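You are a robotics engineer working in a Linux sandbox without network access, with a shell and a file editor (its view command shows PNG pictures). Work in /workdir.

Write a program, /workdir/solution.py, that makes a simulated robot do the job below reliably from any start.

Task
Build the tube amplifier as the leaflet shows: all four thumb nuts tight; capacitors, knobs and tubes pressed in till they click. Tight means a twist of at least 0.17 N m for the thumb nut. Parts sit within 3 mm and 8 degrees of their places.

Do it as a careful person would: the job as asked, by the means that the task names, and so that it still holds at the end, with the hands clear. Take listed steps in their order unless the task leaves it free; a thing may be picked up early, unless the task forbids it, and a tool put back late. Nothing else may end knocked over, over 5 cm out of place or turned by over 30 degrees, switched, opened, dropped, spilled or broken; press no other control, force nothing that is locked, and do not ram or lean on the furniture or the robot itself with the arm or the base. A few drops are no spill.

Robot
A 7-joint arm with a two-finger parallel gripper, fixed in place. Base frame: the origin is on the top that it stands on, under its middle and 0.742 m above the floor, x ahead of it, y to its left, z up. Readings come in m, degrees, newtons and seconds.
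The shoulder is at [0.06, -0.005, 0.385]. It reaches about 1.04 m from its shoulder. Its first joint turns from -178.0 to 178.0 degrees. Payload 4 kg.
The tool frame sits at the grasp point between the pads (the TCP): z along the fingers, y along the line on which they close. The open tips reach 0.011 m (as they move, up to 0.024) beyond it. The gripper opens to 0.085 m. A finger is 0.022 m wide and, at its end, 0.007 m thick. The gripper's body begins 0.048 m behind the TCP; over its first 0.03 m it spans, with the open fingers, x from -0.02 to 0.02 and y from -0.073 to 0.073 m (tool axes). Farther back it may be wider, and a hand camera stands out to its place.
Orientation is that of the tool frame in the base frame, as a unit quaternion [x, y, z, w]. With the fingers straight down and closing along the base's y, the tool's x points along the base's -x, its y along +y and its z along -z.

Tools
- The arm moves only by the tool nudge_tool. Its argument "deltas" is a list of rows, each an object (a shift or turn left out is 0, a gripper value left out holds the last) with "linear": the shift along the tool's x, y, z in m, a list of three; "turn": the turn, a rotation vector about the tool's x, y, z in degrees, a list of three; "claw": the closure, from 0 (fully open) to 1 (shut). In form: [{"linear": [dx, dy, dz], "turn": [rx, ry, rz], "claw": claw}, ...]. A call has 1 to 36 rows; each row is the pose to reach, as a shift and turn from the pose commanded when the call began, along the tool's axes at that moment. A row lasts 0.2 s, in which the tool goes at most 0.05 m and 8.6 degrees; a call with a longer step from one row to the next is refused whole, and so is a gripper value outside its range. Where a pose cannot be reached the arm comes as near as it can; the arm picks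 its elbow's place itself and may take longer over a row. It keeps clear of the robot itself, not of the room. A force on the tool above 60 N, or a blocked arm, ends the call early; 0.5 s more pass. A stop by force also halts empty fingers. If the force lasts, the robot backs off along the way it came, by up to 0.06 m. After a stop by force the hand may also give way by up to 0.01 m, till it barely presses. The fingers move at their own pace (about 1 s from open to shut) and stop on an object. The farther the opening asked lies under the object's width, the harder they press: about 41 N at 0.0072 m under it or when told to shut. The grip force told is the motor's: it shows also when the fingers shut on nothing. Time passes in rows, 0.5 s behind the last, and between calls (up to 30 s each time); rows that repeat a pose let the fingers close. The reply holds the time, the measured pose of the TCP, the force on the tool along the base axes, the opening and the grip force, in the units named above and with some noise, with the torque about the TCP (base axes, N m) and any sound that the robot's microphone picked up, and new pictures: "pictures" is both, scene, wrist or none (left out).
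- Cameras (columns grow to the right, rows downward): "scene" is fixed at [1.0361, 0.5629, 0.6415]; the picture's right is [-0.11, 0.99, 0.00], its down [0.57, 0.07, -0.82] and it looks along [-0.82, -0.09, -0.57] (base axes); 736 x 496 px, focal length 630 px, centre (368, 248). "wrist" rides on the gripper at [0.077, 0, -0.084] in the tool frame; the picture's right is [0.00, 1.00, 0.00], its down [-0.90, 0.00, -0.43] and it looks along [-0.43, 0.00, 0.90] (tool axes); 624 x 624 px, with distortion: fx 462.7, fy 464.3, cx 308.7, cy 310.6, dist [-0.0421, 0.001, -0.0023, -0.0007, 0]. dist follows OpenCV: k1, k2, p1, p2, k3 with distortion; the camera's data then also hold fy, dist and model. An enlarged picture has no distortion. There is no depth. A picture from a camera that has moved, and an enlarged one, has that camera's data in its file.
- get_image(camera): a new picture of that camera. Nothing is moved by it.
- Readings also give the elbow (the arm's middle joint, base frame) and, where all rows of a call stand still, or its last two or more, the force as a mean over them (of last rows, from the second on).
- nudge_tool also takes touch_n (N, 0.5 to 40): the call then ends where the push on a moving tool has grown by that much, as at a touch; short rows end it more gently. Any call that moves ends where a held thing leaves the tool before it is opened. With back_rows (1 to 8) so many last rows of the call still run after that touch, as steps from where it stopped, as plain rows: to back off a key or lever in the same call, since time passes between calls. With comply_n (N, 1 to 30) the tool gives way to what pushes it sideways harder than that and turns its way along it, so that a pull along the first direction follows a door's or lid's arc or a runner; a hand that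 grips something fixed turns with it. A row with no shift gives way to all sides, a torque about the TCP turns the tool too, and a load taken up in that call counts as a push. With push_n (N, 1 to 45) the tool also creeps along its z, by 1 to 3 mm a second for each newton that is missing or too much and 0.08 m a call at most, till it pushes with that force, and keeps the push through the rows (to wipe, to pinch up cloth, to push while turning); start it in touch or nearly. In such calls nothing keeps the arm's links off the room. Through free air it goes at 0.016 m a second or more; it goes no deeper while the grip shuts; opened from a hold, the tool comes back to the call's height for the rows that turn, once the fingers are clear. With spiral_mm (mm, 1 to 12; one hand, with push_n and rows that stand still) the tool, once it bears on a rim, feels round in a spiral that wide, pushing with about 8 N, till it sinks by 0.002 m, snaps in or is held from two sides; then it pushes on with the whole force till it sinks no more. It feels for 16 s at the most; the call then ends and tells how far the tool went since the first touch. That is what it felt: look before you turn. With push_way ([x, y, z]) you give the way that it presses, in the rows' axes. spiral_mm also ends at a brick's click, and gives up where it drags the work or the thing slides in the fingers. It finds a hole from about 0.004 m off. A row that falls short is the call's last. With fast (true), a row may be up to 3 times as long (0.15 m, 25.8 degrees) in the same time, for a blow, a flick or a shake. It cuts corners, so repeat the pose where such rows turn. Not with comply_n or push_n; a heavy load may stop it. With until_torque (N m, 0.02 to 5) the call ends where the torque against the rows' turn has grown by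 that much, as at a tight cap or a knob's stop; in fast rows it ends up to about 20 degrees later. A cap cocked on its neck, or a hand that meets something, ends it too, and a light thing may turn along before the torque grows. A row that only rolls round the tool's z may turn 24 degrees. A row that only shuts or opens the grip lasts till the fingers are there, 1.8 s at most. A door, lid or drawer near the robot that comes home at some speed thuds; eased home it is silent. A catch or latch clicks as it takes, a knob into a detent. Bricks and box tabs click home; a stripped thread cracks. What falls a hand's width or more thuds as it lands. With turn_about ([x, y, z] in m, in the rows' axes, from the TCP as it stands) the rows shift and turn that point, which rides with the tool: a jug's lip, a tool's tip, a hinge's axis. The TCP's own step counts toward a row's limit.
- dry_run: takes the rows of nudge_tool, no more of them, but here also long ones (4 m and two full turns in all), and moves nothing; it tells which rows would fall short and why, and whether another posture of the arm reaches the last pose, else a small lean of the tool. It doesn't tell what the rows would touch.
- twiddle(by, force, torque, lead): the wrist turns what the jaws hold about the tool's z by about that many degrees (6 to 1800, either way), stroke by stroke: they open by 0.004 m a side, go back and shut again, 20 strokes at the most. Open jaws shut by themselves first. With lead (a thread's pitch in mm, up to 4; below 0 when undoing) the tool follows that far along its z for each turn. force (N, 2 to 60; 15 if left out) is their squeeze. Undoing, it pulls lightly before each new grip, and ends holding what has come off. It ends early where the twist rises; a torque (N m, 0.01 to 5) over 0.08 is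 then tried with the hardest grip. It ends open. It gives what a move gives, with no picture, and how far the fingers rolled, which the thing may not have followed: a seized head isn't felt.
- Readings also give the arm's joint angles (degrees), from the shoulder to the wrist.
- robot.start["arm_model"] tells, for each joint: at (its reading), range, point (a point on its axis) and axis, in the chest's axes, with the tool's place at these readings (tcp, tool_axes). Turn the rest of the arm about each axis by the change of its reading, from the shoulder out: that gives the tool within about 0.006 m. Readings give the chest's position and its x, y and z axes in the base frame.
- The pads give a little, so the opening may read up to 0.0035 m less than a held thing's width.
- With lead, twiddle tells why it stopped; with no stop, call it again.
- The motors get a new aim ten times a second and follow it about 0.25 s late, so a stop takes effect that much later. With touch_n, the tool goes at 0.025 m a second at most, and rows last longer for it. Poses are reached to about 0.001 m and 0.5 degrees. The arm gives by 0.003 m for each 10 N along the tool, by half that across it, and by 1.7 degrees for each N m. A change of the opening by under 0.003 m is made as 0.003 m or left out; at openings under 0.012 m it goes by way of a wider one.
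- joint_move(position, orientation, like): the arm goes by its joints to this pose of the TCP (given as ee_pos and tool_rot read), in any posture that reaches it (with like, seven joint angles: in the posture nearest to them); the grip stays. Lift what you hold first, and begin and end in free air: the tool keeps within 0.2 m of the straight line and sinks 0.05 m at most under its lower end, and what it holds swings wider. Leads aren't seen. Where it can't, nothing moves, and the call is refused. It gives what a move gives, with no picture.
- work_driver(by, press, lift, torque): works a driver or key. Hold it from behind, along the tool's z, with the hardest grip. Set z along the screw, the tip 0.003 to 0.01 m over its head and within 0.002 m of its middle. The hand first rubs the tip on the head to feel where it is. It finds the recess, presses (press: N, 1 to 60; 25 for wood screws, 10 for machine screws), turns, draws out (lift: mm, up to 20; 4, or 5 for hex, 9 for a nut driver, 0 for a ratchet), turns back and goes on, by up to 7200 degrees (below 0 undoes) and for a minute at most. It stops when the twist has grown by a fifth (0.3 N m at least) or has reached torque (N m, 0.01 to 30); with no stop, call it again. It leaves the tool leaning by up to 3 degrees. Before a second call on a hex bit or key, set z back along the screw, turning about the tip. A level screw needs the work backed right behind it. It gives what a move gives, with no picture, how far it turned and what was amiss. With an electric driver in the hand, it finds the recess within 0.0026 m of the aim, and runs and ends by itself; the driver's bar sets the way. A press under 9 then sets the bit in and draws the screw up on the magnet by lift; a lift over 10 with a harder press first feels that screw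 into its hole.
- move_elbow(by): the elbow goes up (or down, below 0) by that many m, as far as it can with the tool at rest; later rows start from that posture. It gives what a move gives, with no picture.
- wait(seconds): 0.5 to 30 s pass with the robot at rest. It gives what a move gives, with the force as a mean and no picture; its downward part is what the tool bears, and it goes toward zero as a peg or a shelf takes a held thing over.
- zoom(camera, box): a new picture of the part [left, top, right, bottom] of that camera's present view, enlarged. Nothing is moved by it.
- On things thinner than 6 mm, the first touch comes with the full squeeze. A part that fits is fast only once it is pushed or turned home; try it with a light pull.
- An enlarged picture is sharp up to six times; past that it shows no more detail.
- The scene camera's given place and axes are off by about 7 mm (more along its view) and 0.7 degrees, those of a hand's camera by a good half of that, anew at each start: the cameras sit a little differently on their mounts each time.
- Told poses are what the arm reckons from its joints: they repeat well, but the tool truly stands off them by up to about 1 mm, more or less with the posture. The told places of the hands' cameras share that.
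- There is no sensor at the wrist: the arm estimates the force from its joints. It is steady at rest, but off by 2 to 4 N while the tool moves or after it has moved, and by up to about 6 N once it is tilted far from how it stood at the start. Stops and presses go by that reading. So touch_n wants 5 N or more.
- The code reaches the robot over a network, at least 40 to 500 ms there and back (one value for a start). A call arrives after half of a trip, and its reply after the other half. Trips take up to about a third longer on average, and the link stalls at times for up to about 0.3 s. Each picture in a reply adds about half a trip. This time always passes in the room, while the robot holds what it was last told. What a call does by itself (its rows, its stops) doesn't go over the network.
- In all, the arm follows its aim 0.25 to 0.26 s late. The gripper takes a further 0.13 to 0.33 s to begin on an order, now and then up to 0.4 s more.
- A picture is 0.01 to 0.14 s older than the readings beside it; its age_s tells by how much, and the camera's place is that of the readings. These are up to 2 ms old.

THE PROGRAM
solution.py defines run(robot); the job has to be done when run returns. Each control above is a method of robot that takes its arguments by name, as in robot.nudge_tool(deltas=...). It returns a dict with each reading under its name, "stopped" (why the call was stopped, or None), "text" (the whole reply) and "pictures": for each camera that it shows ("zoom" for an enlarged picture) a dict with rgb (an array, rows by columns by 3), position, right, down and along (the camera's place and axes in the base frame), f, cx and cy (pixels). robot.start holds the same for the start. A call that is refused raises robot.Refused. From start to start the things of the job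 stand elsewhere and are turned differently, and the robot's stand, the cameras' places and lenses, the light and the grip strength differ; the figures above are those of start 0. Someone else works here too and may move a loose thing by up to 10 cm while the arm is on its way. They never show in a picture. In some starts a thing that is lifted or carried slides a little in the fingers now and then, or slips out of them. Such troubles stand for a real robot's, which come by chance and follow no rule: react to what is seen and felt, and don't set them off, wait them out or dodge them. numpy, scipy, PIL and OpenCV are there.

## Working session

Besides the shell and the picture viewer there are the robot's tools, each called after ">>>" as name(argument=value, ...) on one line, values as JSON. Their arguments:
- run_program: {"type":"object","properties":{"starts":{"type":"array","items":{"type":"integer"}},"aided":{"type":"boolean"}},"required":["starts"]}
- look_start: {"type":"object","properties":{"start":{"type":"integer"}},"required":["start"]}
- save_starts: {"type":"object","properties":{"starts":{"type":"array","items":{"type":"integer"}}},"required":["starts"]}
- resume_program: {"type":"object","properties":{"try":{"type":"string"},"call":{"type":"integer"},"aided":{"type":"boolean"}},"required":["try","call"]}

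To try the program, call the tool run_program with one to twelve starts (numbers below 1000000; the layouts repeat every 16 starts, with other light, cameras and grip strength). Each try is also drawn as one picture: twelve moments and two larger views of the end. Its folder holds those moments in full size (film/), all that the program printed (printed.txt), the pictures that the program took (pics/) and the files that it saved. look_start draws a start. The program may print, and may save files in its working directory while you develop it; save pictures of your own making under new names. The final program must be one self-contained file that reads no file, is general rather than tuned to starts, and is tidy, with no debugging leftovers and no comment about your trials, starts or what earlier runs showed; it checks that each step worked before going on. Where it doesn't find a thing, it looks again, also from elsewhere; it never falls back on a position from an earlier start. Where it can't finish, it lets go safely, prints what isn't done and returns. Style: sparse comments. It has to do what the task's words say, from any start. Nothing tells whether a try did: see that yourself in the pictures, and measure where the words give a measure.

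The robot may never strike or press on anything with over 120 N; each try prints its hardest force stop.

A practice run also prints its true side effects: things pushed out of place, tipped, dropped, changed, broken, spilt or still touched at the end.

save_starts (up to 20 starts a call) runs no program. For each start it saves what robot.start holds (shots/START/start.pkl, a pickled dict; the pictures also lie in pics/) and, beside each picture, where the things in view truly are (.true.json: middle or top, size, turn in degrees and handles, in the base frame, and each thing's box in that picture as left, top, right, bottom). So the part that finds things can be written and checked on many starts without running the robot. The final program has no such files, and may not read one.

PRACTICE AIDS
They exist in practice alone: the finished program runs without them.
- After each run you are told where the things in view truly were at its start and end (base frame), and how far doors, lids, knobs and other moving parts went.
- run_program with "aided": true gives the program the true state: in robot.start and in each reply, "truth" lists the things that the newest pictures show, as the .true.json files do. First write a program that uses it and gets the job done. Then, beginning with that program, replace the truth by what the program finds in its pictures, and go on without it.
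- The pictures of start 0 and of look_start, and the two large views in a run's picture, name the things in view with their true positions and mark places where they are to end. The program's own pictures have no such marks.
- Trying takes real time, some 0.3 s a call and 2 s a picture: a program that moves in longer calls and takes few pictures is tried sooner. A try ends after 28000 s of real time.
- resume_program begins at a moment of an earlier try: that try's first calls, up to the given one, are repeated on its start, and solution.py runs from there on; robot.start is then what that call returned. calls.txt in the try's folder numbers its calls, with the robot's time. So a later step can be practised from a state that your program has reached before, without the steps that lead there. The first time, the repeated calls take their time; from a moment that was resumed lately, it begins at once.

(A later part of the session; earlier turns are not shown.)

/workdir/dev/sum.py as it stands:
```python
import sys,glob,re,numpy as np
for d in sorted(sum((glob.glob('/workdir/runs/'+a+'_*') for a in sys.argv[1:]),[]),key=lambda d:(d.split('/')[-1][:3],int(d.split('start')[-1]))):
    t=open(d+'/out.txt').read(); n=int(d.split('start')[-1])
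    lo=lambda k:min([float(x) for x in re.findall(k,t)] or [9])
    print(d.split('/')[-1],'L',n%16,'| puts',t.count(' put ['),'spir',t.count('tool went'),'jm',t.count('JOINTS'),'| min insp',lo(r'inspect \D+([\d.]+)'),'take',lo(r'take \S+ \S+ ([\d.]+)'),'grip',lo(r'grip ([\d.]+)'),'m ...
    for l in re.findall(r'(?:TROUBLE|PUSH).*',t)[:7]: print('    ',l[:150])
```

```bash
cd /workdir; ls; ls runs | tail -12; wc -l src/*; python3 dev/sum.py 029
```

```text
__pycache__
bak
dev
pics
runs
shots
solution.py
src
start0
027_start80
027_start83
027_start84
027_start89
027_start93
028_start93
029_start78
029_start82
029_start84
029_start86
029_start88
029_start89
   80 src/00_head.py
  146 src/05_shapes.py
  181 src/10_arm.py
   66 src/17_things.py
  154 src/20_vision.py
   96 src/25_finding.py
   82 src/27_parts.py
  187 src/30_bench.py
  106 src/33_spot.py
  230 src/40_planning.py
  143 src/45_survey.py
  234 src/50_handling.py
  224 src/55_fitting.py
 1929 total
029_start78 L 14 | puts 0 spir 0 jm 0 | min insp 0.99 take 1.0 grip 0.99 mark 9 seat 9 | Not done: circuit board, capacitor, capacitor, spacer, spacer, spacer,
     TROUBLE 60 circuit board: injected
     TROUBLE 70 circuit board: no place to look from
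     TROUBLE 72 circuit board: no place to look from
     TROUBLE 74 circuit board: no place to look from
     TROUBLE 76 circuit board: no place to look from
     TROUBLE 78 circuit board: no place to look from
029_start82 L 2 | puts 5 spir 1 jm 5 | min insp 0.07 take 0.73 grip 0.83 mark 0.8 seat 0.71 | Not done: thumb nut, knob, knob, knob, tube, tube
     TROUBLE 60 circuit board: injected
     TROUBLE 134 capacitor: injected
     TROUBLE 347 spacer: injected
     TROUBLE 450 spacer: the arm stopped on its way (stopped in row 4: the held thing left the tool; the commanded pose is now the measured one)
     TROUBLE 518 cover plate: injected
     TROUBLE 571 thumb nut: injected
     TROUBLE 745 thumb nut: no thumb nut is to be seen
029_start84 L 4 | puts 0 spir 0 jm 0 | min insp 0.05 take 0.99 grip 0.99 mark 9 seat 9 | Not done: circuit board, capacitor, capacitor, spacer, spacer, spacer,
     TROUBLE 64 circuit board: injected
     TROUBLE 82 circuit board: there is no way to grip the circuit board
     TROUBLE 106 circuit board: there is no way to grip the circuit board
     TROUBLE 131 circuit board: there is no way to grip the circuit board
     TROUBLE 137 circuit board: there is no way to grip the circuit board
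     TROUBLE 162 circuit board: there is no way to grip the circuit board
029_start86 L 6 | puts 0 spir 0 jm 1 | min insp 0.05 take 0.97 grip 0.98 mark 9 seat 9 | Not done: circuit board, capacitor, capacitor, spacer, spacer, spacer,
     TROUBLE 64 circuit board: injected
     TROUBLE 132 circuit board: there is no way to grip the circuit board
     TROUBLE 188 circuit board: the arm stopped on its way (stopped in row 4: the held thing left the tool; the commanded pose is now the measured one)
     TROUBLE 226 circuit board: there is no way to grip the circuit board
     TROUBLE 251 circuit board: there is no way to grip the circuit board
     TROUBLE 267 circuit board: there is no way to grip the circuit board
029_start88 L 8 | puts 4 spir 1 jm 2 | min insp 0.0 take 0.68 grip 0.72 mark 0.76 seat 0.7 | The amplifier is built.
     TROUBLE 64 circuit board: injected
     TROUBLE 123 capacitor: injected
     TROUBLE 311 spacer: injected
     TROUBLE 433 cover plate: injected
     TROUBLE 488 thumb nut: injected
     TROUBLE 662 knob: injected
     TROUBLE 855 tube: injected
029_start89 L 9 | puts 3 spir 0 jm 14 | min insp 0.02 take 0.74 grip 0.79 mark 0.76 seat 0.72 | Not done: thumb nut, knob, knob, knob, tube, tube
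     TROUBLE 89 circuit board: injected
     TROUBLE 197 capacitor: injected
     TROUBLE 409 spacer: injected
     TROUBLE 472 cover plate: injected
     TROUBLE 523 thumb nut: injected
     TROUBLE 693 thumb nut: no thumb nut is to be seen
     TROUBLE 717 thumb nut: no thumb nut is to be seen
```

```bash
cd /workdir; cat src/00_head.py src/05_shapes.py src/10_arm.py
```

```text
"""Builds the tube amplifier. Lengths are in mm, angles in degrees, poses are 4x4 matrices."""
import collections
import contextlib
import copy
import itertools
import re

import cv2
import numpy as np
from scipy import ndimage
from scipy.spatial.transform import Rotation

X, Y, Z = np.eye(3)
DOWN = np.diag([-1.0, 1.0, -1.0])


class Trouble(Exception):
    """A step did not work out and may be tried again."""


def unit(v):
    v = np.asarray(v, float)
    return v / np.maximum(np.linalg.norm(v, axis=-1, keepdims=True), 1e-12)


def norm(v):
    return np.linalg.norm(v, axis=-1)


def wrap(angle):
    return (angle + 180) % 360 - 180


def rot(vector):
    """The matrix of a rotation vector."""
    angle = np.radians(norm(vector))[..., None, None]
    K = np.cross(np.eye(3), unit(vector)[..., None, :])
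    return np.eye(3) + np.sin(angle) * K + (1 - np.cos(angle)) * (K @ K)


def rotvec(matrix):
    return Rotation.from_matrix(matrix).as_rotvec(degrees=True)


def heading(v):
    return np.degrees(np.arctan2(v[..., 1], v[..., 0]))


def angle_between(a, b):
    return np.degrees(np.arccos(np.clip(np.sum(unit(a) * unit(b), axis=-1), -1, 1)))


def swing(a, b):
    """The shortest turn that takes direction a to b, as a rotation vector."""
    axis = np.cross(a, b) + 1e-10 * np.cross(a, [0.6, 0.64, 0.48])
    return unit(axis) * angle_between(a, b)[..., None]


def pose(position=(0, 0, 0), rotation=np.eye(3)):
    T = np.zeros(np.broadcast_shapes(np.shape(position)[:-1], np.shape(rotation)[:-2]) + (4, 4))
    T[..., :3, 3], T[..., :3, :3], T[..., 3, 3] = position, rotation, 1
    return T


def turned(vector):
    return pose(rotation=rot(vector))


def inverse(T):
    return np.linalg.inv(T)


def apply(T, points):
    return np.asarray(points, float) @ T[:3, :3].T + T[:3, 3]


def shifted(T, by):
    return pose(by) @ T


# ---------------------------------------------------------------- shapes

class Solid:
    """A box, or a cylinder along z, by its middle's pose and its half sizes."""

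    def __init__(self, T, half, is_round=False):
        self.T, self.half, self.is_round = T, np.array(half, float), is_round

    def distance(self, points):
        local = np.abs((points - self.T[:3, 3]) @ self.T[:3, :3])
        if self.is_round:
            out = np.stack([np.hypot(local[..., 0], local[..., 1]), local[..., 2]], -1) - self.half[1:]
        else:
            out = local - self.half
        return norm(np.maximum(out, 0)) + np.minimum(out.max(-1), 0)

    def cuts(self, points, eye):
        """Which of the lines from the points to the eye run through the solid."""
        start, end = ((ends - self.T[:3, 3]) @ self.T[:3, :3] for ends in np.broadcast_arrays(points, eye))
        ray, half = end - start + 1e-9, self.half - 0.35
        middle, span = -start / ray, half / np.abs(ray)
        if self.is_round:
            flat = norm(ray[:, None, :2])
            middle[:, :2] = -np.sum(start * ray * [1, 1, 0], axis=1, keepdims=True) / flat ** 2
            span[:, :2] = np.sqrt(np.maximum(half[0] ** 2 - norm((start + middle * ray)[:, None, :2]) ** 2, 0)) / flat
        return np.maximum((middle - span).max(1), 1 / norm(ray)) < np.minimum((middle + span).min(1), 1)

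    def corners(self, grow=0.0):
        return apply(self.T, np.array(list(itertools.product((-1, 1), repeat=3))) * (self.half + grow))

    def skin(self, step=12.0):
        """Points all over the solid."""
        local = np.array(list(itertools.product(*(np.linspace(-1, 1, 2 * int(h / step + 1) + 1) for h in self.half))))
        local = local[np.abs(local).max(1) > 0.99]
        if self.is_round:
            local[:, :2] /= np.maximum(norm(local[:, :2]), 1)[:, None]
        return apply(self.T, local * self.half)


def block(x, y, length, width, low, high):
    return Solid(pose([x, y, (low + high) / 2]), [length / 2, width / 2, (high - low) / 2])


def post(x, y, radius, low, high):
    return Solid(pose([x, y, (low + high) / 2]), [radius, radius, (high - low) / 2], True)


def placed(solids, T):
    return [Solid(T @ solid.T, solid.half, solid.is_round) for solid in solids]


def as_spheres(points):
    return np.pad(points, [(0, 0), (0, 1)])


def hidden(points, eye, solids):
    return np.any([norm(points - eye) < 0, *(solid.cuts(points, eye) for solid in solids)], axis=0)


def clearance(poses, spheres, solids, enough=20.0):
    """How far a body of spheres stays from the solids at each pose, up to enough."""
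    centres = poses[:, None, :3, 3] + spheres[:, :3] @ np.swapaxes(poses[:, :3, :3], 1, 2)
    cells = np.unique(np.floor(spheres[:, :3] / 60 + [0.5, 0, 0.5]), axis=0, return_inverse=True)[1].ravel()
    groups = [np.flatnonzero(cells == cell) for cell in range(cells.max() + 1)]
    middles = np.stack([centres[:, group].mean(1) for group in groups], 1)
    sizes = [(norm(spheres[group, :3] - spheres[group, :3].mean(0)) + spheres[group, 3]).max() for group in groups]
    least = np.full(len(poses), float(enough))
    for solid in solids:
        near = solid.distance(middles) - sizes < least[:, None]
        for k in np.flatnonzero(near.any(0)):
            gaps = solid.distance(centres[np.ix_(near[:, k], groups[k])]) - spheres[groups[k], 3]
            least[near[:, k]] = np.minimum(least[near[:, k]], gaps.min(-1))
    return least


def rim(x, y, radius, z, outward=1, count=None):
    """A level circle as points, tangents and the normals of the wall that it bounds."""
    turn = np.linspace(0, 2 * np.pi, count or int(12 + 3 * radius), endpoint=False)
    out = np.stack([np.cos(turn), np.sin(turn), 0 * turn], -1)
    return [x, y, z] + radius * out, np.cross(Z, out), outward * out


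def border(x, y, length, width, z, step=4.0):
    """The same for a level rectangle, without its corners."""
    sides = []
    for out, half, span in ((X, length, width), (-X, length, width), (Y, width, length), (-Y, width, length)):
        along = np.cross(Z, out)
        points = [x, y, z] + out * half / 2 + np.arange(4 - span / 2, span / 2 - 3, step)[:, None] * along
        sides.append((points, 0 * points + along, 0 * points + out))
    return tuple(np.concatenate(column) for column in zip(*sides))


class Shape:
    """What a thing fills and the edges that it shows. It is held by the last of its solids.

    tops bound a face that looks up; brinks count only where their wall is turned away from the eye.
    """

    def __init__(self, name, solids, tops=(), brinks=()):
        self.name, self.handle = name, solids[-1]
        self.solids, self.opaque, self.tops, self.brinks = solids, solids, tops, brinks
        self.skin = np.concatenate([solid.skin() for solid in solids])

    def outline(self, eye):
        found = [edge[:2] for edge in self.tops]
        for points, tangents, walls in self.brinks:
            keep = np.sum(unit(eye - points) * walls, axis=-1) < 0.03
            found.append((points[keep], tangents[keep]))
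        return tuple(np.concatenate(column) for column in zip(*found))


class Round(Shape):
    """A turned part by its profile of (radius, z, sharp) from the foot up. Its colour shows best at z = core."""

    def __init__(self, name, profile, solids, core=0.0):
        super().__init__(name, solids)
        self.profile, self.core, self.opaque = np.array(profile, float), core, []
        self.radius, self.half = self.profile[:, :2].max(0)

    def depth(self, axis):
        """How far below its middle the part reaches with its axis in that direction."""
        return np.max(self.profile[:, 0] * norm(axis[..., None, :2]) - self.profile[:, 1] * axis[..., 2:], axis=-1)

    def outline(self, eye, step=1.0):
        radii, heights, sharp = self.profile.T
        toward, span = np.radians(heading(eye)), max(norm(eye[:2]), 1e-6)
        normals = unit(np.diff(self.profile[:, :2], axis=0))[:, ::-1] * [1, -1]
        bias = normals[:, 1] * (eye[2] - heights[1:]) - normals[:, 0] * radii[1:]
        found = []
        for k in range(1, len(radii) - 1):
            points, tangents, out = rim(0, 0, radii[k], heights[k], count=int(6.3 * radii[k] / step) + 4)
            below, above = normals[k - 1:k + 1, :1] * (out @ eye) + bias[k - 1:k + 1, None] > 0
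            keep = below | above if sharp[k] else below ^ above
            found.append((points[keep], tangents[keep]))
        for k in np.flatnonzero(np.abs(bias) < np.abs(normals[:, 0]) * span):
            for turn in toward + np.array([-1, 1]) * np.arccos(-bias[k] / (normals[k, 0] * span)):
                a, b = np.c_[np.outer(radii[k:k + 2], [np.cos(turn), np.sin(turn)]), heights[k:k + 2]]
                count = round(norm(np.cross(b - a, unit(eye))) / step)
                points = a + (np.arange(count)[:, None] + 0.5) * (b - a) / max(count, 1)
                found.append((points, 0 * points + unit(b - a)))
        points, tangents = (np.concatenate(column) for column in zip(*found))
        way = points[:, None] + unit(eye - points)[:, None] * np.array([1, 2, 4, 7, 12, 20, 32])[:, None]
        keep = np.all(norm(way[..., :2]) > np.interp(way[..., 2], heights, radii) - 0.3, axis=1)
        return points[keep], tangents[keep]


# ---------------------------------------------------------------- the arm

LENS = pose([77.3, 0.7, -84.0], rot(-25.47 * Y) @ rot(90 * Z))
OPEN = 85.3
GIVE = np.array([0.2, 0.2, 0.5])  # mm per N
JOINT_SPAN = np.array([[-55, -20, -70, 10, -120, -113, -166], [99, 116, 70, 144, 120, 113, 166]])
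PASSING_SPAN = JOINT_SPAN + [[-25, -10, -20, 0, -25, 0, 0], [0, 0, 20, 0, 25, 0, 0]]


def tip_reach(gap):
    """How far the finger tips stand beyond the TCP at this opening."""
    return np.sqrt(57.5 ** 2 - (gap / 2 - 5.7) ** 2) - 33.2


def hand_spheres(gap):
    """The hand as spheres (x, y, z, radius) in the tool frame."""
    half, tip = gap / 2, tip_reach(gap)
    found = [(x, half + y, tip - z, 0) for x in np.linspace(-11, 11, 5) for y in (0, 7.5)
             for z in (0, 4, 9, 15, 22, 30)]
    links = [((-4, 4), (half + 10, tip - 9.5), (half + 10, tip - 36), 3.5, 5),
             ((-7, 0, 7), (half + 8, tip - 44), (half + 25.5, tip - 51), 7, 3),
             ((-13, 0, 13), (half + 7.5, tip - 44), (13, -77), 6.5, 6),
             ((-6, 6), (half + 25.5, tip - 51), (56 + half / 6, -63 - half / 1.8), 8, 6),
             ((0,), (0, -70), (24, -78), 22, 2),
             ((0,), (0, -125), (0, -150), 42, 2),
             ((0,), (0, -190), (0, -310), 48, 4),
             ((80,), (0, -98), (0, -98), 21, 1),
             ((52,), (0, -114), (0, -114), 12, 1),
             ((-41,), (0, -94), (20, -94), 16, 2),
             ((-41,), (0, -110), (20, -110), 16, 2),
             ((57,), (0, -151), (28, -151), 23, 2)]
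    for xs, first, last, radius, count in links:
        found += [(x, y, z, radius) for x in xs for y, z in np.linspace(first, last, count)]
    return np.unique(np.concatenate([found, np.multiply(found, [1, -1, 1, 1])]), axis=0)


def hand_blinds(gap):
    """The parts of the hand that stand in its camera's view, in the tool frame."""
    half, tip = gap / 2, tip_reach(gap)
    found = [block(0, 0, 44, 90, -95, -54)]
    for side in (-1, 1):
        found += [block(0, side * (half + 3.75), 22, 7.5, tip - 38, tip),
                  block(0, side * (half + 7), 16, 14, tip - 38, tip - 5),
                  block(0, side * (half + 17), 39, 34, -90, tip - 37)]
    return found


def pad_edges(gap):
    """Points and tangents of the pads' edges that the hand's camera sees, in the tool frame."""
    lines = [((11, 1.55, -4), (11, 1.55, -35), 16), ((11, 6.65, -4), (11, 6.65, -35), 16),
             ((11, 2.3, -37), (11, 6, -37), 6), ((-11, 0.05, -4), (-11, 0.05, -35), 16), ((-8, 0.25, 0), (8, 0.25, 0), 10)]
    points = np.concatenate([np.linspace(*line) for line in lines]) + [0, gap / 2, tip_reach(gap)]
    tangents = np.concatenate([[unit(np.subtract(b, a))] * count for a, b, count in lines])
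    return tuple(np.concatenate([one, one * [1, -1, 1]]) for one in (points, tangents))


def strain(q):
    """How awkward joint angles are; 100 or more where they are not to be used."""
    outside = np.any((q < JOINT_SPAN[0]) | (q > JOINT_SPAN[1]), axis=-1)
    return (100 * outside + (q[..., 2] / 60) ** 2 + (q[..., 4] / 60) ** 2 + (q[..., 6] / 130) ** 4
            + (np.maximum(26 - q[..., 3], 0) / 10) ** 2 + (np.maximum(q[..., 3] - 130, 0) / 8) ** 2)


class Arm:
    def __init__(self, robot):
        self.robot = robot
        model, chest = robot.start["arm_model"], 1000 * np.array(robot.start["chest position"])
        self.pivots, self.axes, self.zero = 1000 * np.array(model["point"]) + chest, unit(model["axis"]), model["at"]
        self.tool = pose(1000 * np.array(model["tcp"]) + chest, np.transpose(model["tool_axes"]))
        self.shoulder = np.r_[self.pivots[0, :2], self.pivots[1, 2]]
        self.upper, self.fore, self.hand = norm(np.diff([*self.pivots[1::2], self.tool[:3, 3]], axis=0))
        self.clicked = False
        self.read(robot.start)
        self.aim = self.pose

    def read(self, reply):
        self.reply = reply
        self.pose = pose(1000 * np.array(reply["ee_pos"]), Rotation.from_quat(reply["tool_rot"]).as_matrix())
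        self.joints = np.array(reply["joint angles"])
        self.force = np.array(reply["ft_force"])
        self.gap = min(1000 * reply["finger_gap"], OPEN)
        for sound in re.findall("snap|click|pop", reply.get("heard", "")):
            self.clicked = sound != "pop"
        return reply

    def links(self, q):
        """The tool's pose and the joints' pivots and axes at these joint angles."""
        turns = pose(self.pivots) @ turned(self.axes * (q - self.zero)[:, None]) @ pose(-self.pivots)
        frames = np.array(list(itertools.accumulate(turns, np.matmul)))
        pivots, axes = (np.einsum("nij,nj->ni", frames[:, :3, :3], v) for v in (self.pivots, self.axes))
        return frames[-1] @ self.tool, pivots + frames[:, :3, 3], axes

    def track(self, q, poses):
        """The joint angles that the arm will take as it follows the poses from q."""
        found = []
        for goal in poses:
            for _ in range(2):
                T, pivots, axes = self.links(q)
                J = np.r_[np.cross(axes, T[:3, 3] - pivots).T / 1000, axes.T]
                miss = np.r_[np.degrees((goal - T)[:3, 3] / 1000), rotvec(goal[:3, :3] @ T[:3, :3].T)]
                q = q + J.T @ np.linalg.solve(J @ J.T + 1e-5 * np.eye(6), miss)
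            found.append(q)
        return np.array(found)

    def posture(self, poses):
        """The least awkward joint angles for these poses."""
        R, wrist = poses[..., None, :3, :3], self.wrist(poses)[..., None, :]
        q1 = np.minimum(heading(wrist) + np.arange(-36, 37, 12), JOINT_SPAN[1, 0] - 6)
        ahead = np.sum(wrist * rot(q1[..., None] * Z)[..., 0], axis=-1)
        near = (norm(wrist) ** 2 + self.upper ** 2 - self.fore ** 2) / (2 * self.upper * np.hypot(ahead, wrist[..., 2]))
        q2 = np.degrees(np.arctan2(ahead, wrist[..., 2]) - np.arccos(np.clip(near, -1, 1)))
        upper = rot(q1[..., None] * Z) @ rot(q2[..., None] * Y)
        fore = np.sum(upper * wrist[..., None], axis=-2) - self.upper * Z
        q3, q4 = -heading(fore), np.where(near < 1, angle_between(fore, Z), 0)
        M = np.swapaxes(upper @ rot(-q3[..., None] * Z) @ rot(q4[..., None] * Y), -1, -2) @ R * [-1, -1, 1]
        side = np.where(M[..., 0, 2:] < 0, -1, 1)
        q5, q6 = -heading(side * M[..., 2]), side[..., 0] * angle_between(M[..., 2], Z)
        q = np.stack([q1, q2, q3, q4, q5, q6, -heading(side * M[..., 2, :] * [-1, 1, 1])], -1)
        return np.take_along_axis(q, strain(q).argmin(-1)[..., None, None], -2)[..., 0, :]

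    def wrist(self, T):
        """Where the wrist is, from the shoulder."""
        return T[..., :3, 3] - self.hand * T[..., :3, 2] - self.shoulder

    def within_reach(self, poses):
        return poses[norm(self.wrist(poses)) < self.upper + self.fore - 2]

    def raised(self, T, height, sideways):
        """T lifted to at least that height, and drawn sideways toward the middle of the arm's reach."""
        out = self.wrist(T) * [1, 1, 0]
        aside = sideways * np.sign(480 - norm(out))[..., None] * unit(out)
        return shifted(T, np.maximum(height - T[..., 2:3, 3], 0) * Z + aside)

    def twist(self, T):
        """A pose as bearing of the wrist, lean of the tool and its roll from 'camera outward'."""
        bearing = heading(self.wrist(T))
        lean = swing(-Z, T[..., :3, 2])
        return bearing, lean, wrap(heading((rot(-lean) @ T[..., :3, :3])[..., 0]) - bearing)

    def line(self, start, goal, step=40.0, turn=8.0):
        """Poses on the straight way to goal that roll the way round which the last joint allows."""
        (b0, lean0, roll0), (b1, lean1, roll1) = self.twist(start), self.twist(goal)
        spin = wrap(b1 - b0) + roll1 - roll0
        if abs(wrap(spin)) < 20:
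            spin = wrap(spin)
        shift = goal[:3, 3] - start[:3, 3]
        level = rot(-lean0) @ start[:3, :3]
        for count in itertools.count(max(1, int(np.ceil(max(norm(shift) / step, abs(spin) / turn))))):
            s = np.arange(count + 1)[:, None] / count
            R = rot(lean0 + s * (lean1 - lean0)) @ rot(s * spin * Z) @ level
            if norm(rotvec(np.swapaxes(R[:-1], 1, 2) @ R[1:])).max() <= turn + 0.1:
                return pose(start[:3, 3] + s * shift, R)[1:]

    def rows(self, poses, gaps=()):
        rows = [{"linear": (T[:3, 3] / 1000).tolist(), "turn": rotvec(T[:3, :3]).tolist()}
                for T in inverse(self.aim) @ np.array(poses)]
        for row, gap in zip(rows, gaps):
            if gap is not None:
                row["claw"] = float(np.clip(1 - gap / OPEN, 0, 1))
        return rows

    def follow(self, poses, gap=None, **options):
        """Runs through the poses, with one opening or one for each; returns why the arm stopped early, or None."""
        gaps = gap if isinstance(gap, list) else [gap] * len(poses)
        for first in range(0, len(poses), 36):
            part = poses[first:first + 36]
            reply = self.read(self.robot.nudge_tool(deltas=self.rows(part, gaps[first:]), **options))
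            stopped = reply["stopped"] or ("out of reach" if "out of reach" in reply["text"] else None)
            self.aim = self.pose if stopped or "push_n" in options or "comply_n" in options else part[-1]
            if stopped:
                return stopped
        return None

    def by_joints(self, goal, like):
        self.read(self.robot.joint_move(position=(goal[:3, 3] / 1000).tolist(),
                                        orientation=Rotation.from_matrix(goal[:3, :3]).as_quat().tolist(),
                                        like=like.tolist()))
        self.aim = self.pose if self.reply["stopped"] else goal
        return self.reply["stopped"]
```

```bash
cd /workdir; cat src/17_things.py src/20_vision.py src/25_finding.py src/27_parts.py
```

```text
# ---------------------------------------------------------------- the things

STUDS = [(-88, 46), (88, 46), (88, -46), (-88, -46)]
SOCKETS = [(55, 16), (-55, 16)]
RINGS = [(21, 43), (-21, 43)]
SHAFTS = [(45, -36), (0, -36), (-45, -36)]
PEGS = [(x, -75) for x in (-335, -285, -235, -185)]
HOLES = [(185, 115), (255, 115)]
TABLE_TOP = -9.0

STAND = [block(15, 45, 210, 340, 67, 101), post(-45, 160, 38, 100, 900), post(0, 0, 118, -10, 70),
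         post(60, 0, 50, 100, 440)]
TABLE = block(0, -50, 1800, 1400, -60, TABLE_TOP)
OVER_TABLE = block(0, -37, 1200, 795, -20, 300)
MAT = Shape("mat", [block(0, 0, 840, 320, -40, 0)], tops=[border(0, 0, 840, 320, 0, 8)])
LEAFLET = Solid(pose([0, 166, TABLE_TOP], rot(-31 * X)) @ pose([0, 5, 152]), [211, 5, 155])
HOLDER = block(220, 115, 120, 40, -5, 13)
PILLAR = block(-530, 230, 160, 160, -10, 2000)
SCREENS = [LEAFLET, block(0, 270, 424, 200, -20, -7), PILLAR]
FITTINGS = [*SCREENS, block(0, 320, 360, 70, -9, 190), HOLDER, *[post(x, y, 2.5, 0, 12) for x, y in PEGS]]

PLINTH = Shape("plinth", [block(0, 0, 240, 150, 0, 24), *[post(x, y, 3, 24, 74) for x, y in STUDS]],
               brinks=[border(0, 0, 239.4, 149.4, 23)])
BOARD = Shape("circuit board",
              [block(0, 0, 200, 115, 0, 2),
               *[post(x, y, 14.5, 2, 36) for x, y in SOCKETS], *[post(x, y, 11.8, 2, 7.2) for x, y in RINGS],
               *[block(x, y, 16, 16, 2, 19) for x, y in SHAFTS], *[post(x, y, 4, 19, 46) for x, y in SHAFTS],
               block(0, 2.5, 26, 30, 2, 25)],
              tops=[*[rim(x, y, r, 36) for x, y in SOCKETS for r in (14.5, 10)],
                    *[rim(x, y, r, 7.4) for x, y in RINGS for r in (11.85, 9.4)]],
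              brinks=[border(0, 0, 200, 115, 2), *[rim(x, y, 3.75, 2.3, -1) for x, y in STUDS]])
PLATE = Shape("cover plate", [block(0, 0, 200, 115, 0, 3), block(0, 16, 46, 46, 3, 37)],
              brinks=[border(0, 0, 200, 115, 3), *[rim(x, y, r, 3, -1) for r, spots in
                                                   ((3.7, STUDS), (6, SHAFTS), (16, SOCKETS)) for x, y in spots]])

SPACER = Round("spacer", [(0, -14, 0), (3.6, -14, 1), (6.5, -14, 1), (6.5, 14, 1), (3.6, 14, 1), (0, 14, 0)],
               [post(0, 0, 6.5, -14, 14)])
CAPACITOR = Round("capacitor", [(0, -11, 0), (8, -11, 0), (9, -10, 0), (9, 9.8, 0), (8.5, 10.6, 0), (7, 11, 1),
                                (0, 11, 0)], [post(0, 0, 9, -11, 11)])
NUT = Round("thumb nut", [(0, -6, 0), (3.3, -6, 1), (11.4, -6, 0), (12.1, -5, 0), (12.1, 5, 0), (11.4, 6, 1),
                          (3.3, 6, 1), (0, 6, 0)], [post(0, 0, 12.3, -6, 6)])
KNOB = Round("knob", [(0, -8.5, 0), (10.4, -8.5, 1), (11.3, -7.5, 0), (11.3, 7.5, 0), (10.5, 8.5, 1), (0, 8.5, 0)],
             [post(0, 0, 11.4, -8.5, 8.5)])
TUBE = Round("tube", [(0, -35, 0), (9, -34, 0), (9, -25.2, 0), (14, -25.2, 1), (14, -10.9, 1), (12.5, -10.7, 0),
                      (12.5, 24, 0), (10.8, 29.6, 0), (6.3, 33.9, 0), (0, 35.4, 0)],
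             [post(0, 0, 9.5, -35, -25), post(0, 0, 14, -25, -11), post(0, 0, 11, 25, 35), post(0, 0, 12.5, -11, 25)],
             core=-18)
COUNTS = {CAPACITOR: 2, NUT: 4, KNOB: 3, TUBE: 2, SPACER: 4}

STUD = Round("stud", [(0, -11.6, 0), (3, -11.6, 1), (3, -1.5, 0), (2, 0, 1), (0, 0, 0)], [post(0, 0, 3, -11.6, 0)])
SHAFT = Round("shaft", [(0, -11, 0), (3, -11, 0), (3, -1, 0), (2, 0, 1), (0, 0, 0)], [post(0, 0, 3, -11, 0)])
RING = Shape("ring", [post(0, 0, 11.8, -5, 0)], tops=[rim(0, 0, 11.85, 0), rim(0, 0, 9.4, 0)])
SOCKET = Shape("socket", [post(0, 0, 14.5, -4, 0)], tops=[rim(0, 0, 14.5, 0), rim(0, 0, 10, 0)])

# A part goes to each spot of the plinth, at the height home, over a mark whose top is at the height top.
# It slides on till it is at most slack short of home; the hand may lean by up to steepest.
Step = collections.namedtuple("Step", "shape spots home mark top slack steepest")
STEPS = [Step(BOARD, [(0, 0)], 31, STUD, 74, 2, 35),
         Step(CAPACITOR, RINGS, 45, RING, 38.4, 2.8, 45),
         Step(SPACER, STUDS, 47.4, STUD, 74, 2, 45),
         Step(PLATE, [(0, 0)], 61.6, STUD, 74, 2, 35),
         Step(NUT, STUDS, 70.6, STUD, 74, 7.8, 0),
         Step(KNOB, SHAFTS, 75, SHAFT, 77, 3.5, 35),
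         Step(TUBE, SOCKETS, 92, SOCKET, 67, 6, 60)]


# ---------------------------------------------------------------- seeing

class View:
    """One picture. mount corrects the place and the lens that its camera is told to have."""

    def __init__(self, picture, mount):
        self.rgb = np.asarray(picture["rgb"], np.uint8)
        self.focal = np.array([picture["f"], picture.get("fy", picture["f"])], float)
        self.centre = np.array([picture["cx"], picture["cy"]]) - 0.5
        axes = Rotation.from_matrix(np.array([picture[key] for key in ("right", "down", "along")]).T)
        self.told = pose(1000 * np.array(picture["position"]), axes.as_matrix())
        self.clear = np.ones(self.rgb.shape[:2], np.uint8)
        self.blurred = {}
        self.remount(mount)

    def remount(self, mount):
        self.pose = self.told @ mount
        self.eye, self.back = self.pose[:3, 3], inverse(self.pose)

    def pixels(self, local):
        return local[..., :2] / np.maximum(local[..., 2:], 1) * self.focal + self.centre

    def project(self, points):
        return self.pixels(apply(self.back, points))

    def on_plane(self, pixels, height):
        flat = (np.asarray(pixels, float) - self.centre) / self.focal
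        ray = flat @ self.pose[:3, :2].T + self.pose[:3, 2]
        return self.eye + ray * (height - self.eye[2]) / ray[..., 2:]

    def scale(self, point):
        """Pixels per mm at that point."""
        return self.focal[0] / max((point - self.eye) @ self.pose[:3, 2], 1)

    def soft(self, sigma):
        if sigma not in self.blurred:
            self.blurred[sigma] = cv2.GaussianBlur(self.rgb.astype(np.float32), (0, 0), sigma)
        return self.blurred[sigma]

    def shows(self, pixels):
        return sample(self.clear, pixels, cv2.INTER_NEAREST, cv2.BORDER_CONSTANT) > 0

    def cover(self, corners):
        """Marks what lies behind a convex body as not seen."""
        corners = corners[(corners - self.eye) @ self.pose[:3, 2] > 0]
        if len(corners):
            hull = cv2.convexHull(np.clip(self.project(corners), -3e4, 3e4).astype(np.int32))
            cv2.fillConvexPoly(self.clear, hull, 0)

    def without(self, solids):
        view = copy.copy(self)
        view.clear = self.clear.copy()
        for solid in solids:
            view.cover(solid.skin(solid.half[0] / 2))
        view.clear = cv2.erode(view.clear, np.ones((5, 5)))
        return view


def sample(image, pixels, how=cv2.INTER_LINEAR, border=cv2.BORDER_REPLICATE):
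    flat = np.asarray(pixels, np.float32).reshape(-1, 2)
    padded = np.zeros((len(flat) // 256 + 1, 256, 2), np.float32)
    padded.reshape(-1, 2)[:len(flat)] = np.clip(flat, -3e4, 3e4)
    values = cv2.remap(image, padded, None, how, borderMode=border)
    return values.reshape(-1, *image.shape[2:])[:len(flat)].reshape(np.shape(pixels)[:-1] + image.shape[2:])


def edge_offsets(view, pixels, normals, reach):
    """How far along each normal the clearest edge within reach lies, in pixels, and its contrast."""
    sigma = 0.7 if reach < 12 else 1.5
    steps = np.linspace(-1.2, 1.2, 49) * reach
    along = normals[:, ::-1] * [1, -1]
    spots = pixels[:, None] + steps[:, None] * normals[:, None]
    profile = sum(sample(view.soft(sigma), spots + k * sigma * along[:, None]) for k in (-2, 0, 2)) / 3
    step = steps[1] - steps[0]
    slope = norm(ndimage.gaussian_filter1d(profile, max(0.6 / step, 0.7), axis=1, order=1, mode="nearest")) / step
    inner = slope[:, 1:-1]
    peaks = np.where((inner >= slope[:, :-2]) & (inner > slope[:, 2:]), inner, 0)
    best = np.argmax(np.sqrt(peaks) * np.exp(-0.7 * (steps[1:-1] / reach) ** 2), axis=1)
    rows = np.arange(len(best))
    before, top, after = slope[rows, best], slope[rows, best + 1], slope[rows, best + 2]
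    between = np.clip(0.5 * (before - after) / np.minimum(before - 2 * top + after, -1e-6), -0.5, 0.5)
    return steps[best + 1] + between * step, peaks[rows, best]


def seen_outline(view, shape, T, others=()):
    """The points of the shape's outline, with their tangents, that the view shows if it stands at T."""
    points, tangents = shape.outline(apply(inverse(T), view.eye))
    world = apply(T, points)
    keep = view.shows(view.project(world))
    keep[keep] = ~hidden(world[keep], view.eye, placed(shape.opaque, T) + list(others))
    return points[keep], tangents[keep]


def fit_edges(sights, spread, reaches):
    """Finds the numbers x that lay outlines on the pictures' edges.

    A sight is (view, points, tangents, locate), where locate(x) takes the points to the camera's frame.
    spread is how far x may be from zero, reaches how far to look for an edge (mm) in each round.
    Returns x and the share of the points that lie on an edge.
    """
    spread = np.maximum(spread, 1e-4)
    x = np.zeros(len(spread))
    sights = [sight for sight in sights if len(sight[1])]
    if not sights:
        return x, 0.0
    for reach in reaches:
        slopes, misses, contrasts, widths = [], [], [], []
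        for view, points, tangents, locate in sights:
            local = apply(locate(x), points)
            pixels = view.pixels(local)
            normals = unit(view.pixels(apply(locate(x), points + 0.1 * tangents)) - pixels)[:, ::-1] * [1, -1]
            width = max(reach * view.focal[0] / np.median(local[:, 2]), 2.0)
            miss, contrast = edge_offsets(view, pixels, normals, width)
            moved = [view.pixels(apply(locate(x + 0.01 * e), points)) for e in np.eye(len(x))]
            slopes.append(np.sum((moved - pixels) * normals, axis=-1).T / 0.01)
            misses.append(miss)
            contrasts.append(contrast)
            widths.append(np.full(len(miss), width))
        J, miss, contrast, width = map(np.concatenate, (slopes, misses, contrasts, widths))
        trust = contrast ** 2 / (contrast ** 2 + 9) / (0.5 * width) ** 2
        change = 0 * x
        for tight in (1, 0.6, 0.4, 0.25, 0.2, 0.2):
            weight = trust / (1 + ((miss - J @ change) / (tight * width)) ** 2) ** 2
            change = np.linalg.solve(J.T * weight @ J + np.diag(spread ** -2), J.T @ (weight * miss) - x / spread ** 2)
        x = x + change
    return x, np.mean((np.abs(miss - J @ change) < 0.4 * width) & (contrast > 1.5))


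def nudged(T, x, axes=np.eye(3)):
    """T shifted by x[:3] and turned about its own origin by x[3:], both along the given axes."""
    return pose(T[:3, 3] + axes @ x[:3], rot(axes @ x[3:6]) @ T[:3, :3])


def fit_pose(views, shape, T, spread, reaches, others=(), axes=np.eye(3)):
    """Refines the pose of a shape; returns it with the share of its outline that was found."""
    sights = [(view, *seen_outline(view, shape, T, others),
               lambda x, back=view.back: back @ nudged(T, x, axes)) for view in views]
    x, share = fit_edges(sights, spread, reaches)
    return nudged(T, x, axes), share


def search_pose(views, shape, T, spread, starts, others, axes=np.eye(3)):
    """The best fit from T or, where that is poor, from T nudged by each of the starts; and how good it is."""
    fits = []
    for start in [np.zeros(6), *starts]:
        fit, _ = fit_pose(views, shape, nudged(T, np.asarray(start), axes), spread, [2.5, 1.5], others, axes)
        fit, rough = fit_pose(views, shape, fit, spread, [1.5], others, axes)
        fit, fine = fit_pose(views, shape, fit, spread, [1, 0.7, 0.4], others, axes)
        fits.append((fit, (rough + fine) / 2))
        if rough + fine > 1.68:
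            break
    return max(fits, key=lambda one: one[1] - 0.01 * norm(apply(one[0], shape.skin) - apply(T, shape.skin)).mean())


# ---------------------------------------------------------------- finding

def tones(rgb):
    """Redness, blueness and lightness, as logarithms."""
    red, green, blue = np.moveaxis(np.log(np.asarray(rgb, np.float32) + 8), -1, 0)
    return red - green, blue - green, (red + green + blue) / 3


def blue_sheet(view):
    """The larger blue patches, each filled out to its convex hull."""
    red, blue, _ = tones(view.soft(1.5))
    mask = ((red < -0.2) & (blue - red > 0.15)) * view.clear
    filled = np.zeros(mask.shape, np.float32)
    for contour in cv2.findContours(cv2.morphologyEx(mask, cv2.MORPH_OPEN, np.ones((3, 3))),
                                    cv2.RETR_EXTERNAL, cv2.CHAIN_APPROX_SIMPLE)[0]:
        if cv2.contourArea(contour) > 400:
            cv2.fillConvexPoly(filled, cv2.convexHull(contour), 1)
    return filled


class Palette:
    """Judges colours against those of the mat and the table, so that the light does not matter."""

    def __init__(self, views, mat):
        colours = []
        for points in (grid(400, 150, 10), grid(400, 60, 10) + [0, -240, TABLE_TOP]):
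            spots = [view.project(apply(mat, points)) for view in views]
            seen = [sample(view.rgb, pixels[view.shows(pixels)]) for view, pixels in zip(views, spots)]
            colours.append(np.transpose(tones(np.concatenate(seen))))
        coolness = colours[0] @ [-1, 1, 0]
        self.mat, self.table = np.median(colours[0][coolness > 0.15], axis=0), np.median(colours[1], axis=0)

    def likeness(self, shape, rgb):
        """How well colours suit that thing, from 0 to 1."""
        red, blue, light = tones(rgb)
        (mat_red, mat_blue, mat_light), (wood_red, wood_blue, wood_light) = self.mat, self.table
        cool = (blue - red - wood_blue + wood_red) / (mat_blue - mat_red - wood_blue + wood_red)
        margins = {
            BOARD: lambda: (mat_blue - blue - 0.25, mat_red - red + 0.15),
            PLINTH: lambda: (0.2 - cool, red - wood_red - 0.03, wood_light - light - 0.35),
            PLATE: lambda: (cool - 0.17, 0.8 - cool, red - mat_red - 0.12, wood_red - red + 0.05),
            CAPACITOR: lambda: (blue - mat_blue - 0.27, cool - 1.25),
            SPACER: lambda: (wood_blue - blue - 0.45, 0.5 * (wood_blue - blue) - red + wood_red),
            NUT: lambda: (mat_light - light - 0.55, cool + 0.4, 1.15 - cool),
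            KNOB: lambda: (2 * (cool - 0.13), 0.75 - cool, light - mat_light - 0.25),
            TUBE: lambda: (red - wood_red + 0.08, wood_light - light - 0.7, red - wood_red + 0.2 * (blue - wood_blue) + 0.05),
        }[shape]()
        return np.clip(0.5 + 5 * np.min(margins, axis=0), 0, 1).astype(np.float32)


def grid(half_x, half_y, step):
    x, y = np.meshgrid(*(np.arange(-(half // step), half // step + 1) * step for half in (half_x, half_y)))
    return np.stack([x, y, 0 * x], -1)


def find_rectangle(views, test, size, frame, half, within=()):
    """The level rectangle near the frame that is best filled by test(view): its pose and the share filled."""
    step = size[1] / 45
    points = apply(frame, grid(half, half, step))
    seen = np.array([view.shows(view.project(points)) for view in views])
    votes = np.array([sample(test(view), view.project(points)) for view in views])
    mask = (votes * seen).sum(0) > 0.55 * seen.sum(0)
    for solid in within:
        mask &= solid.distance(points) < 0
    layers = np.dstack([mask, ~mask & seen.any(0)]).astype(np.float32)
    middle = len(mask) // 2
    inner = np.round(np.array(size) / step / 2 - 0.5).astype(int) * 2 + 1
    found = []
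    for angle in range(-90, 90, 2):
        level = cv2.warpAffine(layers, cv2.getRotationMatrix2D((middle, middle), angle, 1), mask.shape)
        inside, whole = (cv2.boxFilter(level, -1, tuple(box.tolist()), normalize=False, borderType=cv2.BORDER_CONSTANT)
                         for box in (inner, inner + 10))
        score = inside @ [1, -1] + (whole - inside) @ [-1, 0.3]
        row, column = np.unravel_index(score.argmax(), score.shape)
        found.append((score.max(), angle, column - middle, row - middle, inside[row, column, 0] / inner.prod()))
    _, angle, x, y, share = max(found)
    return frame @ turned(angle * Z) @ pose([x * step, y * step, 0]), share


def tilt_rectangle(views, test, size, T):
    """The pose near T, at any height and tilt, at which a rectangle best bounds what test(view) marks."""
    edge, _, out = border(0, 0, *size, 0, 12)
    masks = [cv2.GaussianBlur(test(view), (0, 0), 3) for view in views]
    draw = np.random.default_rng(0).multivariate_normal
    middle, spread = np.zeros(6), np.diag([20, 20, 30, 18, 18, 15]) ** 2
    for reach in np.geomspace(20, 4, 14):
        x = draw(middle, spread, 1500)
        turns = np.swapaxes(rot(x[:, 3:]) @ T[:3, :3], 1, 2)
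        inner, outer = (T[:3, 3] + x[:, None, :3] + (edge + way * out) @ turns for way in (-reach, reach))
        scores = sum((sample(mask, view.project(inner)) - sample(mask, view.project(outer)))
                     * view.shows(view.project(outer)) for view, mask in zip(views, masks))
        best = x[np.argsort(-scores.sum(1))[:120]]
        middle, spread = best.mean(0), 1.5 * np.cov(best.T)
    return nudged(T, middle)


class Patch:
    """A square of a view round a point, with its edges' directions as doubled angles."""

    def __init__(self, view, point, half, density):
        self.view, self.half = view, half
        self.pitch, self.middle = view.scale(point) / density, view.project(point)
        pixels = self.middle + self.pitch * grid(half, half, 1)[..., :2]
        self.rgb = sample(view.soft(max(round(self.pitch) / 2, 0.7)), pixels)
        logs = np.log(self.rgb + 12)
        field = np.sum((cv2.Scharr(logs, -1, 1, 0) + 1j * cv2.Scharr(logs, -1, 0, 1)) ** 2, axis=-1) / 32 ** 2
        field /= np.abs(field) + 0.5 * ndimage.maximum_filter(np.abs(field), 5) + 0.025 ** 2
        self.field = (1.5 * field * ndimage.minimum_filter(view.shows(pixels), 3)).astype(np.complex64)

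    def cells(self, points):
        return (self.view.project(points) - self.middle) / self.pitch + self.half

    def trace(self, T, points, tangents):
        """The cells of an outline, and the factors that make matching edges count as 1."""
        start, end = self.cells(apply(T, points)), self.cells(apply(T, points + 0.1 * tangents))
        return start, (-(unit(end - start) @ [1, -1j]) ** 2).astype(np.complex64)


def likely_axes(shape):
    tilts, step = ((0, 62, 77, 92, 107), 7) if shape is TUBE else ((0, 17, 30, 42, 58, 74, 90), 12)
    return np.array([rot(side * Z) @ rot(tilt * Y) @ Z for tilt in tilts
                     for side in np.linspace(0, 360, int(360 / step * np.sin(np.radians(tilt))) + 1, endpoint=False)])


def guess_poses(views, palette, shape, point, radius, levels):
    """Poses on one of the levels, with the part's core near the point, each after how well it suits the views."""
    density = 0.75 if shape is TUBE else 1.0
    axes = likely_axes(shape)
    spots = grid(radius, radius, 1 / density).reshape(-1, 3)
    spots = spots[norm(spots) <= radius] + point * [1, 1, 0] + np.multiply.outer(levels, Z)[:, None]
    offsets = shape.depth(axes)[:, None] * Z - shape.core * axes * [1, 1, 0]
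    scores = np.zeros((len(axes), *spots.shape[:2]))
    margin = int(1.2 * density * np.hypot(shape.radius, shape.half - shape.core)) + 2
    half = int(density * (radius + 20))
    for view in views:
        patch = Patch(view, point, half + margin, density)
        windows = np.lib.stride_tricks.sliding_window_view(patch.field, (2 * half + 1,) * 2)
        colour = cv2.GaussianBlur(palette.likeness(shape, patch.rgb), (0, 0), 3)[margin:-margin, margin:-margin]
        for score, axis, offset in zip(scores, axes, offsets):
            T = pose(spots.mean((0, 1)) + offset, rot(swing(Z, axis)))
            cells, factors = patch.trace(T, *shape.outline(apply(inverse(T), view.eye), 2 / density))
            column, row = np.clip(cells - patch.cells(apply(T, shape.core * Z)) + margin + 0.5, 0, 2 * margin).astype(int).T
            match = np.tensordot(factors, windows[row, column], 1).real / len(cells) + 0.2 * colour
            score += sample(match, patch.cells(spots + offset + shape.core * axis) - margin, border=cv2.BORDER_CONSTANT)
    scores = scores.reshape(len(axes), -1)
    return zip(scores.max(1), pose(spots.reshape(-1, 3)[scores.argmax(1)] + offsets, rot(swing(Z, axes))))


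def agreement(views, palette, shape, T, others=()):
    """How well edges and colour bear out a part at T, from 0 to about 1."""
    edges, colours, whole = [], [], 0
    for view in views:
        whole += len(shape.outline(apply(inverse(T), view.eye))[0])
        patch = Patch(view, T[:3, 3], int(4 * max(shape.half, shape.radius)), min(view.scale(T[:3, 3]), 2))
        cells, factors = patch.trace(T, *seen_outline(view, shape, T, others))
        edges += list((factors * (sample(np.dstack([patch.field.real, patch.field.imag]), cells) @ [1, 1j])).real)
        inside = np.concatenate([rim(0, 0, 0.8 * shape.radius, shape.core + z)[0] for z in (-3, 3)])
        colours.append(palette.likeness(shape, sample(patch.rgb, patch.cells(apply(T, inside)))).mean())
    return np.sum(edges) / max(len(edges) + 10, 0.75 * whole) * min(0.3 + (4 if shape is TUBE else 2) * np.mean(colours), 1)


def match_part(views, palette, shape, point, radius, levels, others, hints):
    """The best pose of a part near the point or one of the hints, after how well it agrees with the views."""
    guesses = [guess for tier in np.unique((levels - levels.min()) // 14) for guess in
               guess_poses(views, palette, shape, point, radius, levels[(levels - levels.min()) // 14 == tier])]
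    starts, found = [], []
    for _, T in sorted(guesses, key=lambda guess: -guess[0])[:30]:
        slants = [angle_between(T[:3, 2], start[:3, 2]) for start in starts]
        if len(starts) < 4 and all(20 < slant < (181 if shape is TUBE else 160) for slant in slants) or T[2, 2] == 1:
            starts.append(T)
    for T in starts + hints:
        upright = T[2, 2] > 0.999
        for reaches in ([2, 1.5], [1, 0.8]):
            T, _ = fit_pose(views, shape, T, [2, 2, 1, *[0 if upright else 5] * 3], reaches, others)
        found.append((agreement(views, palette, shape, T, others) + 0.03 * upright, T))
    return max(found, key=lambda one: one[0])
```

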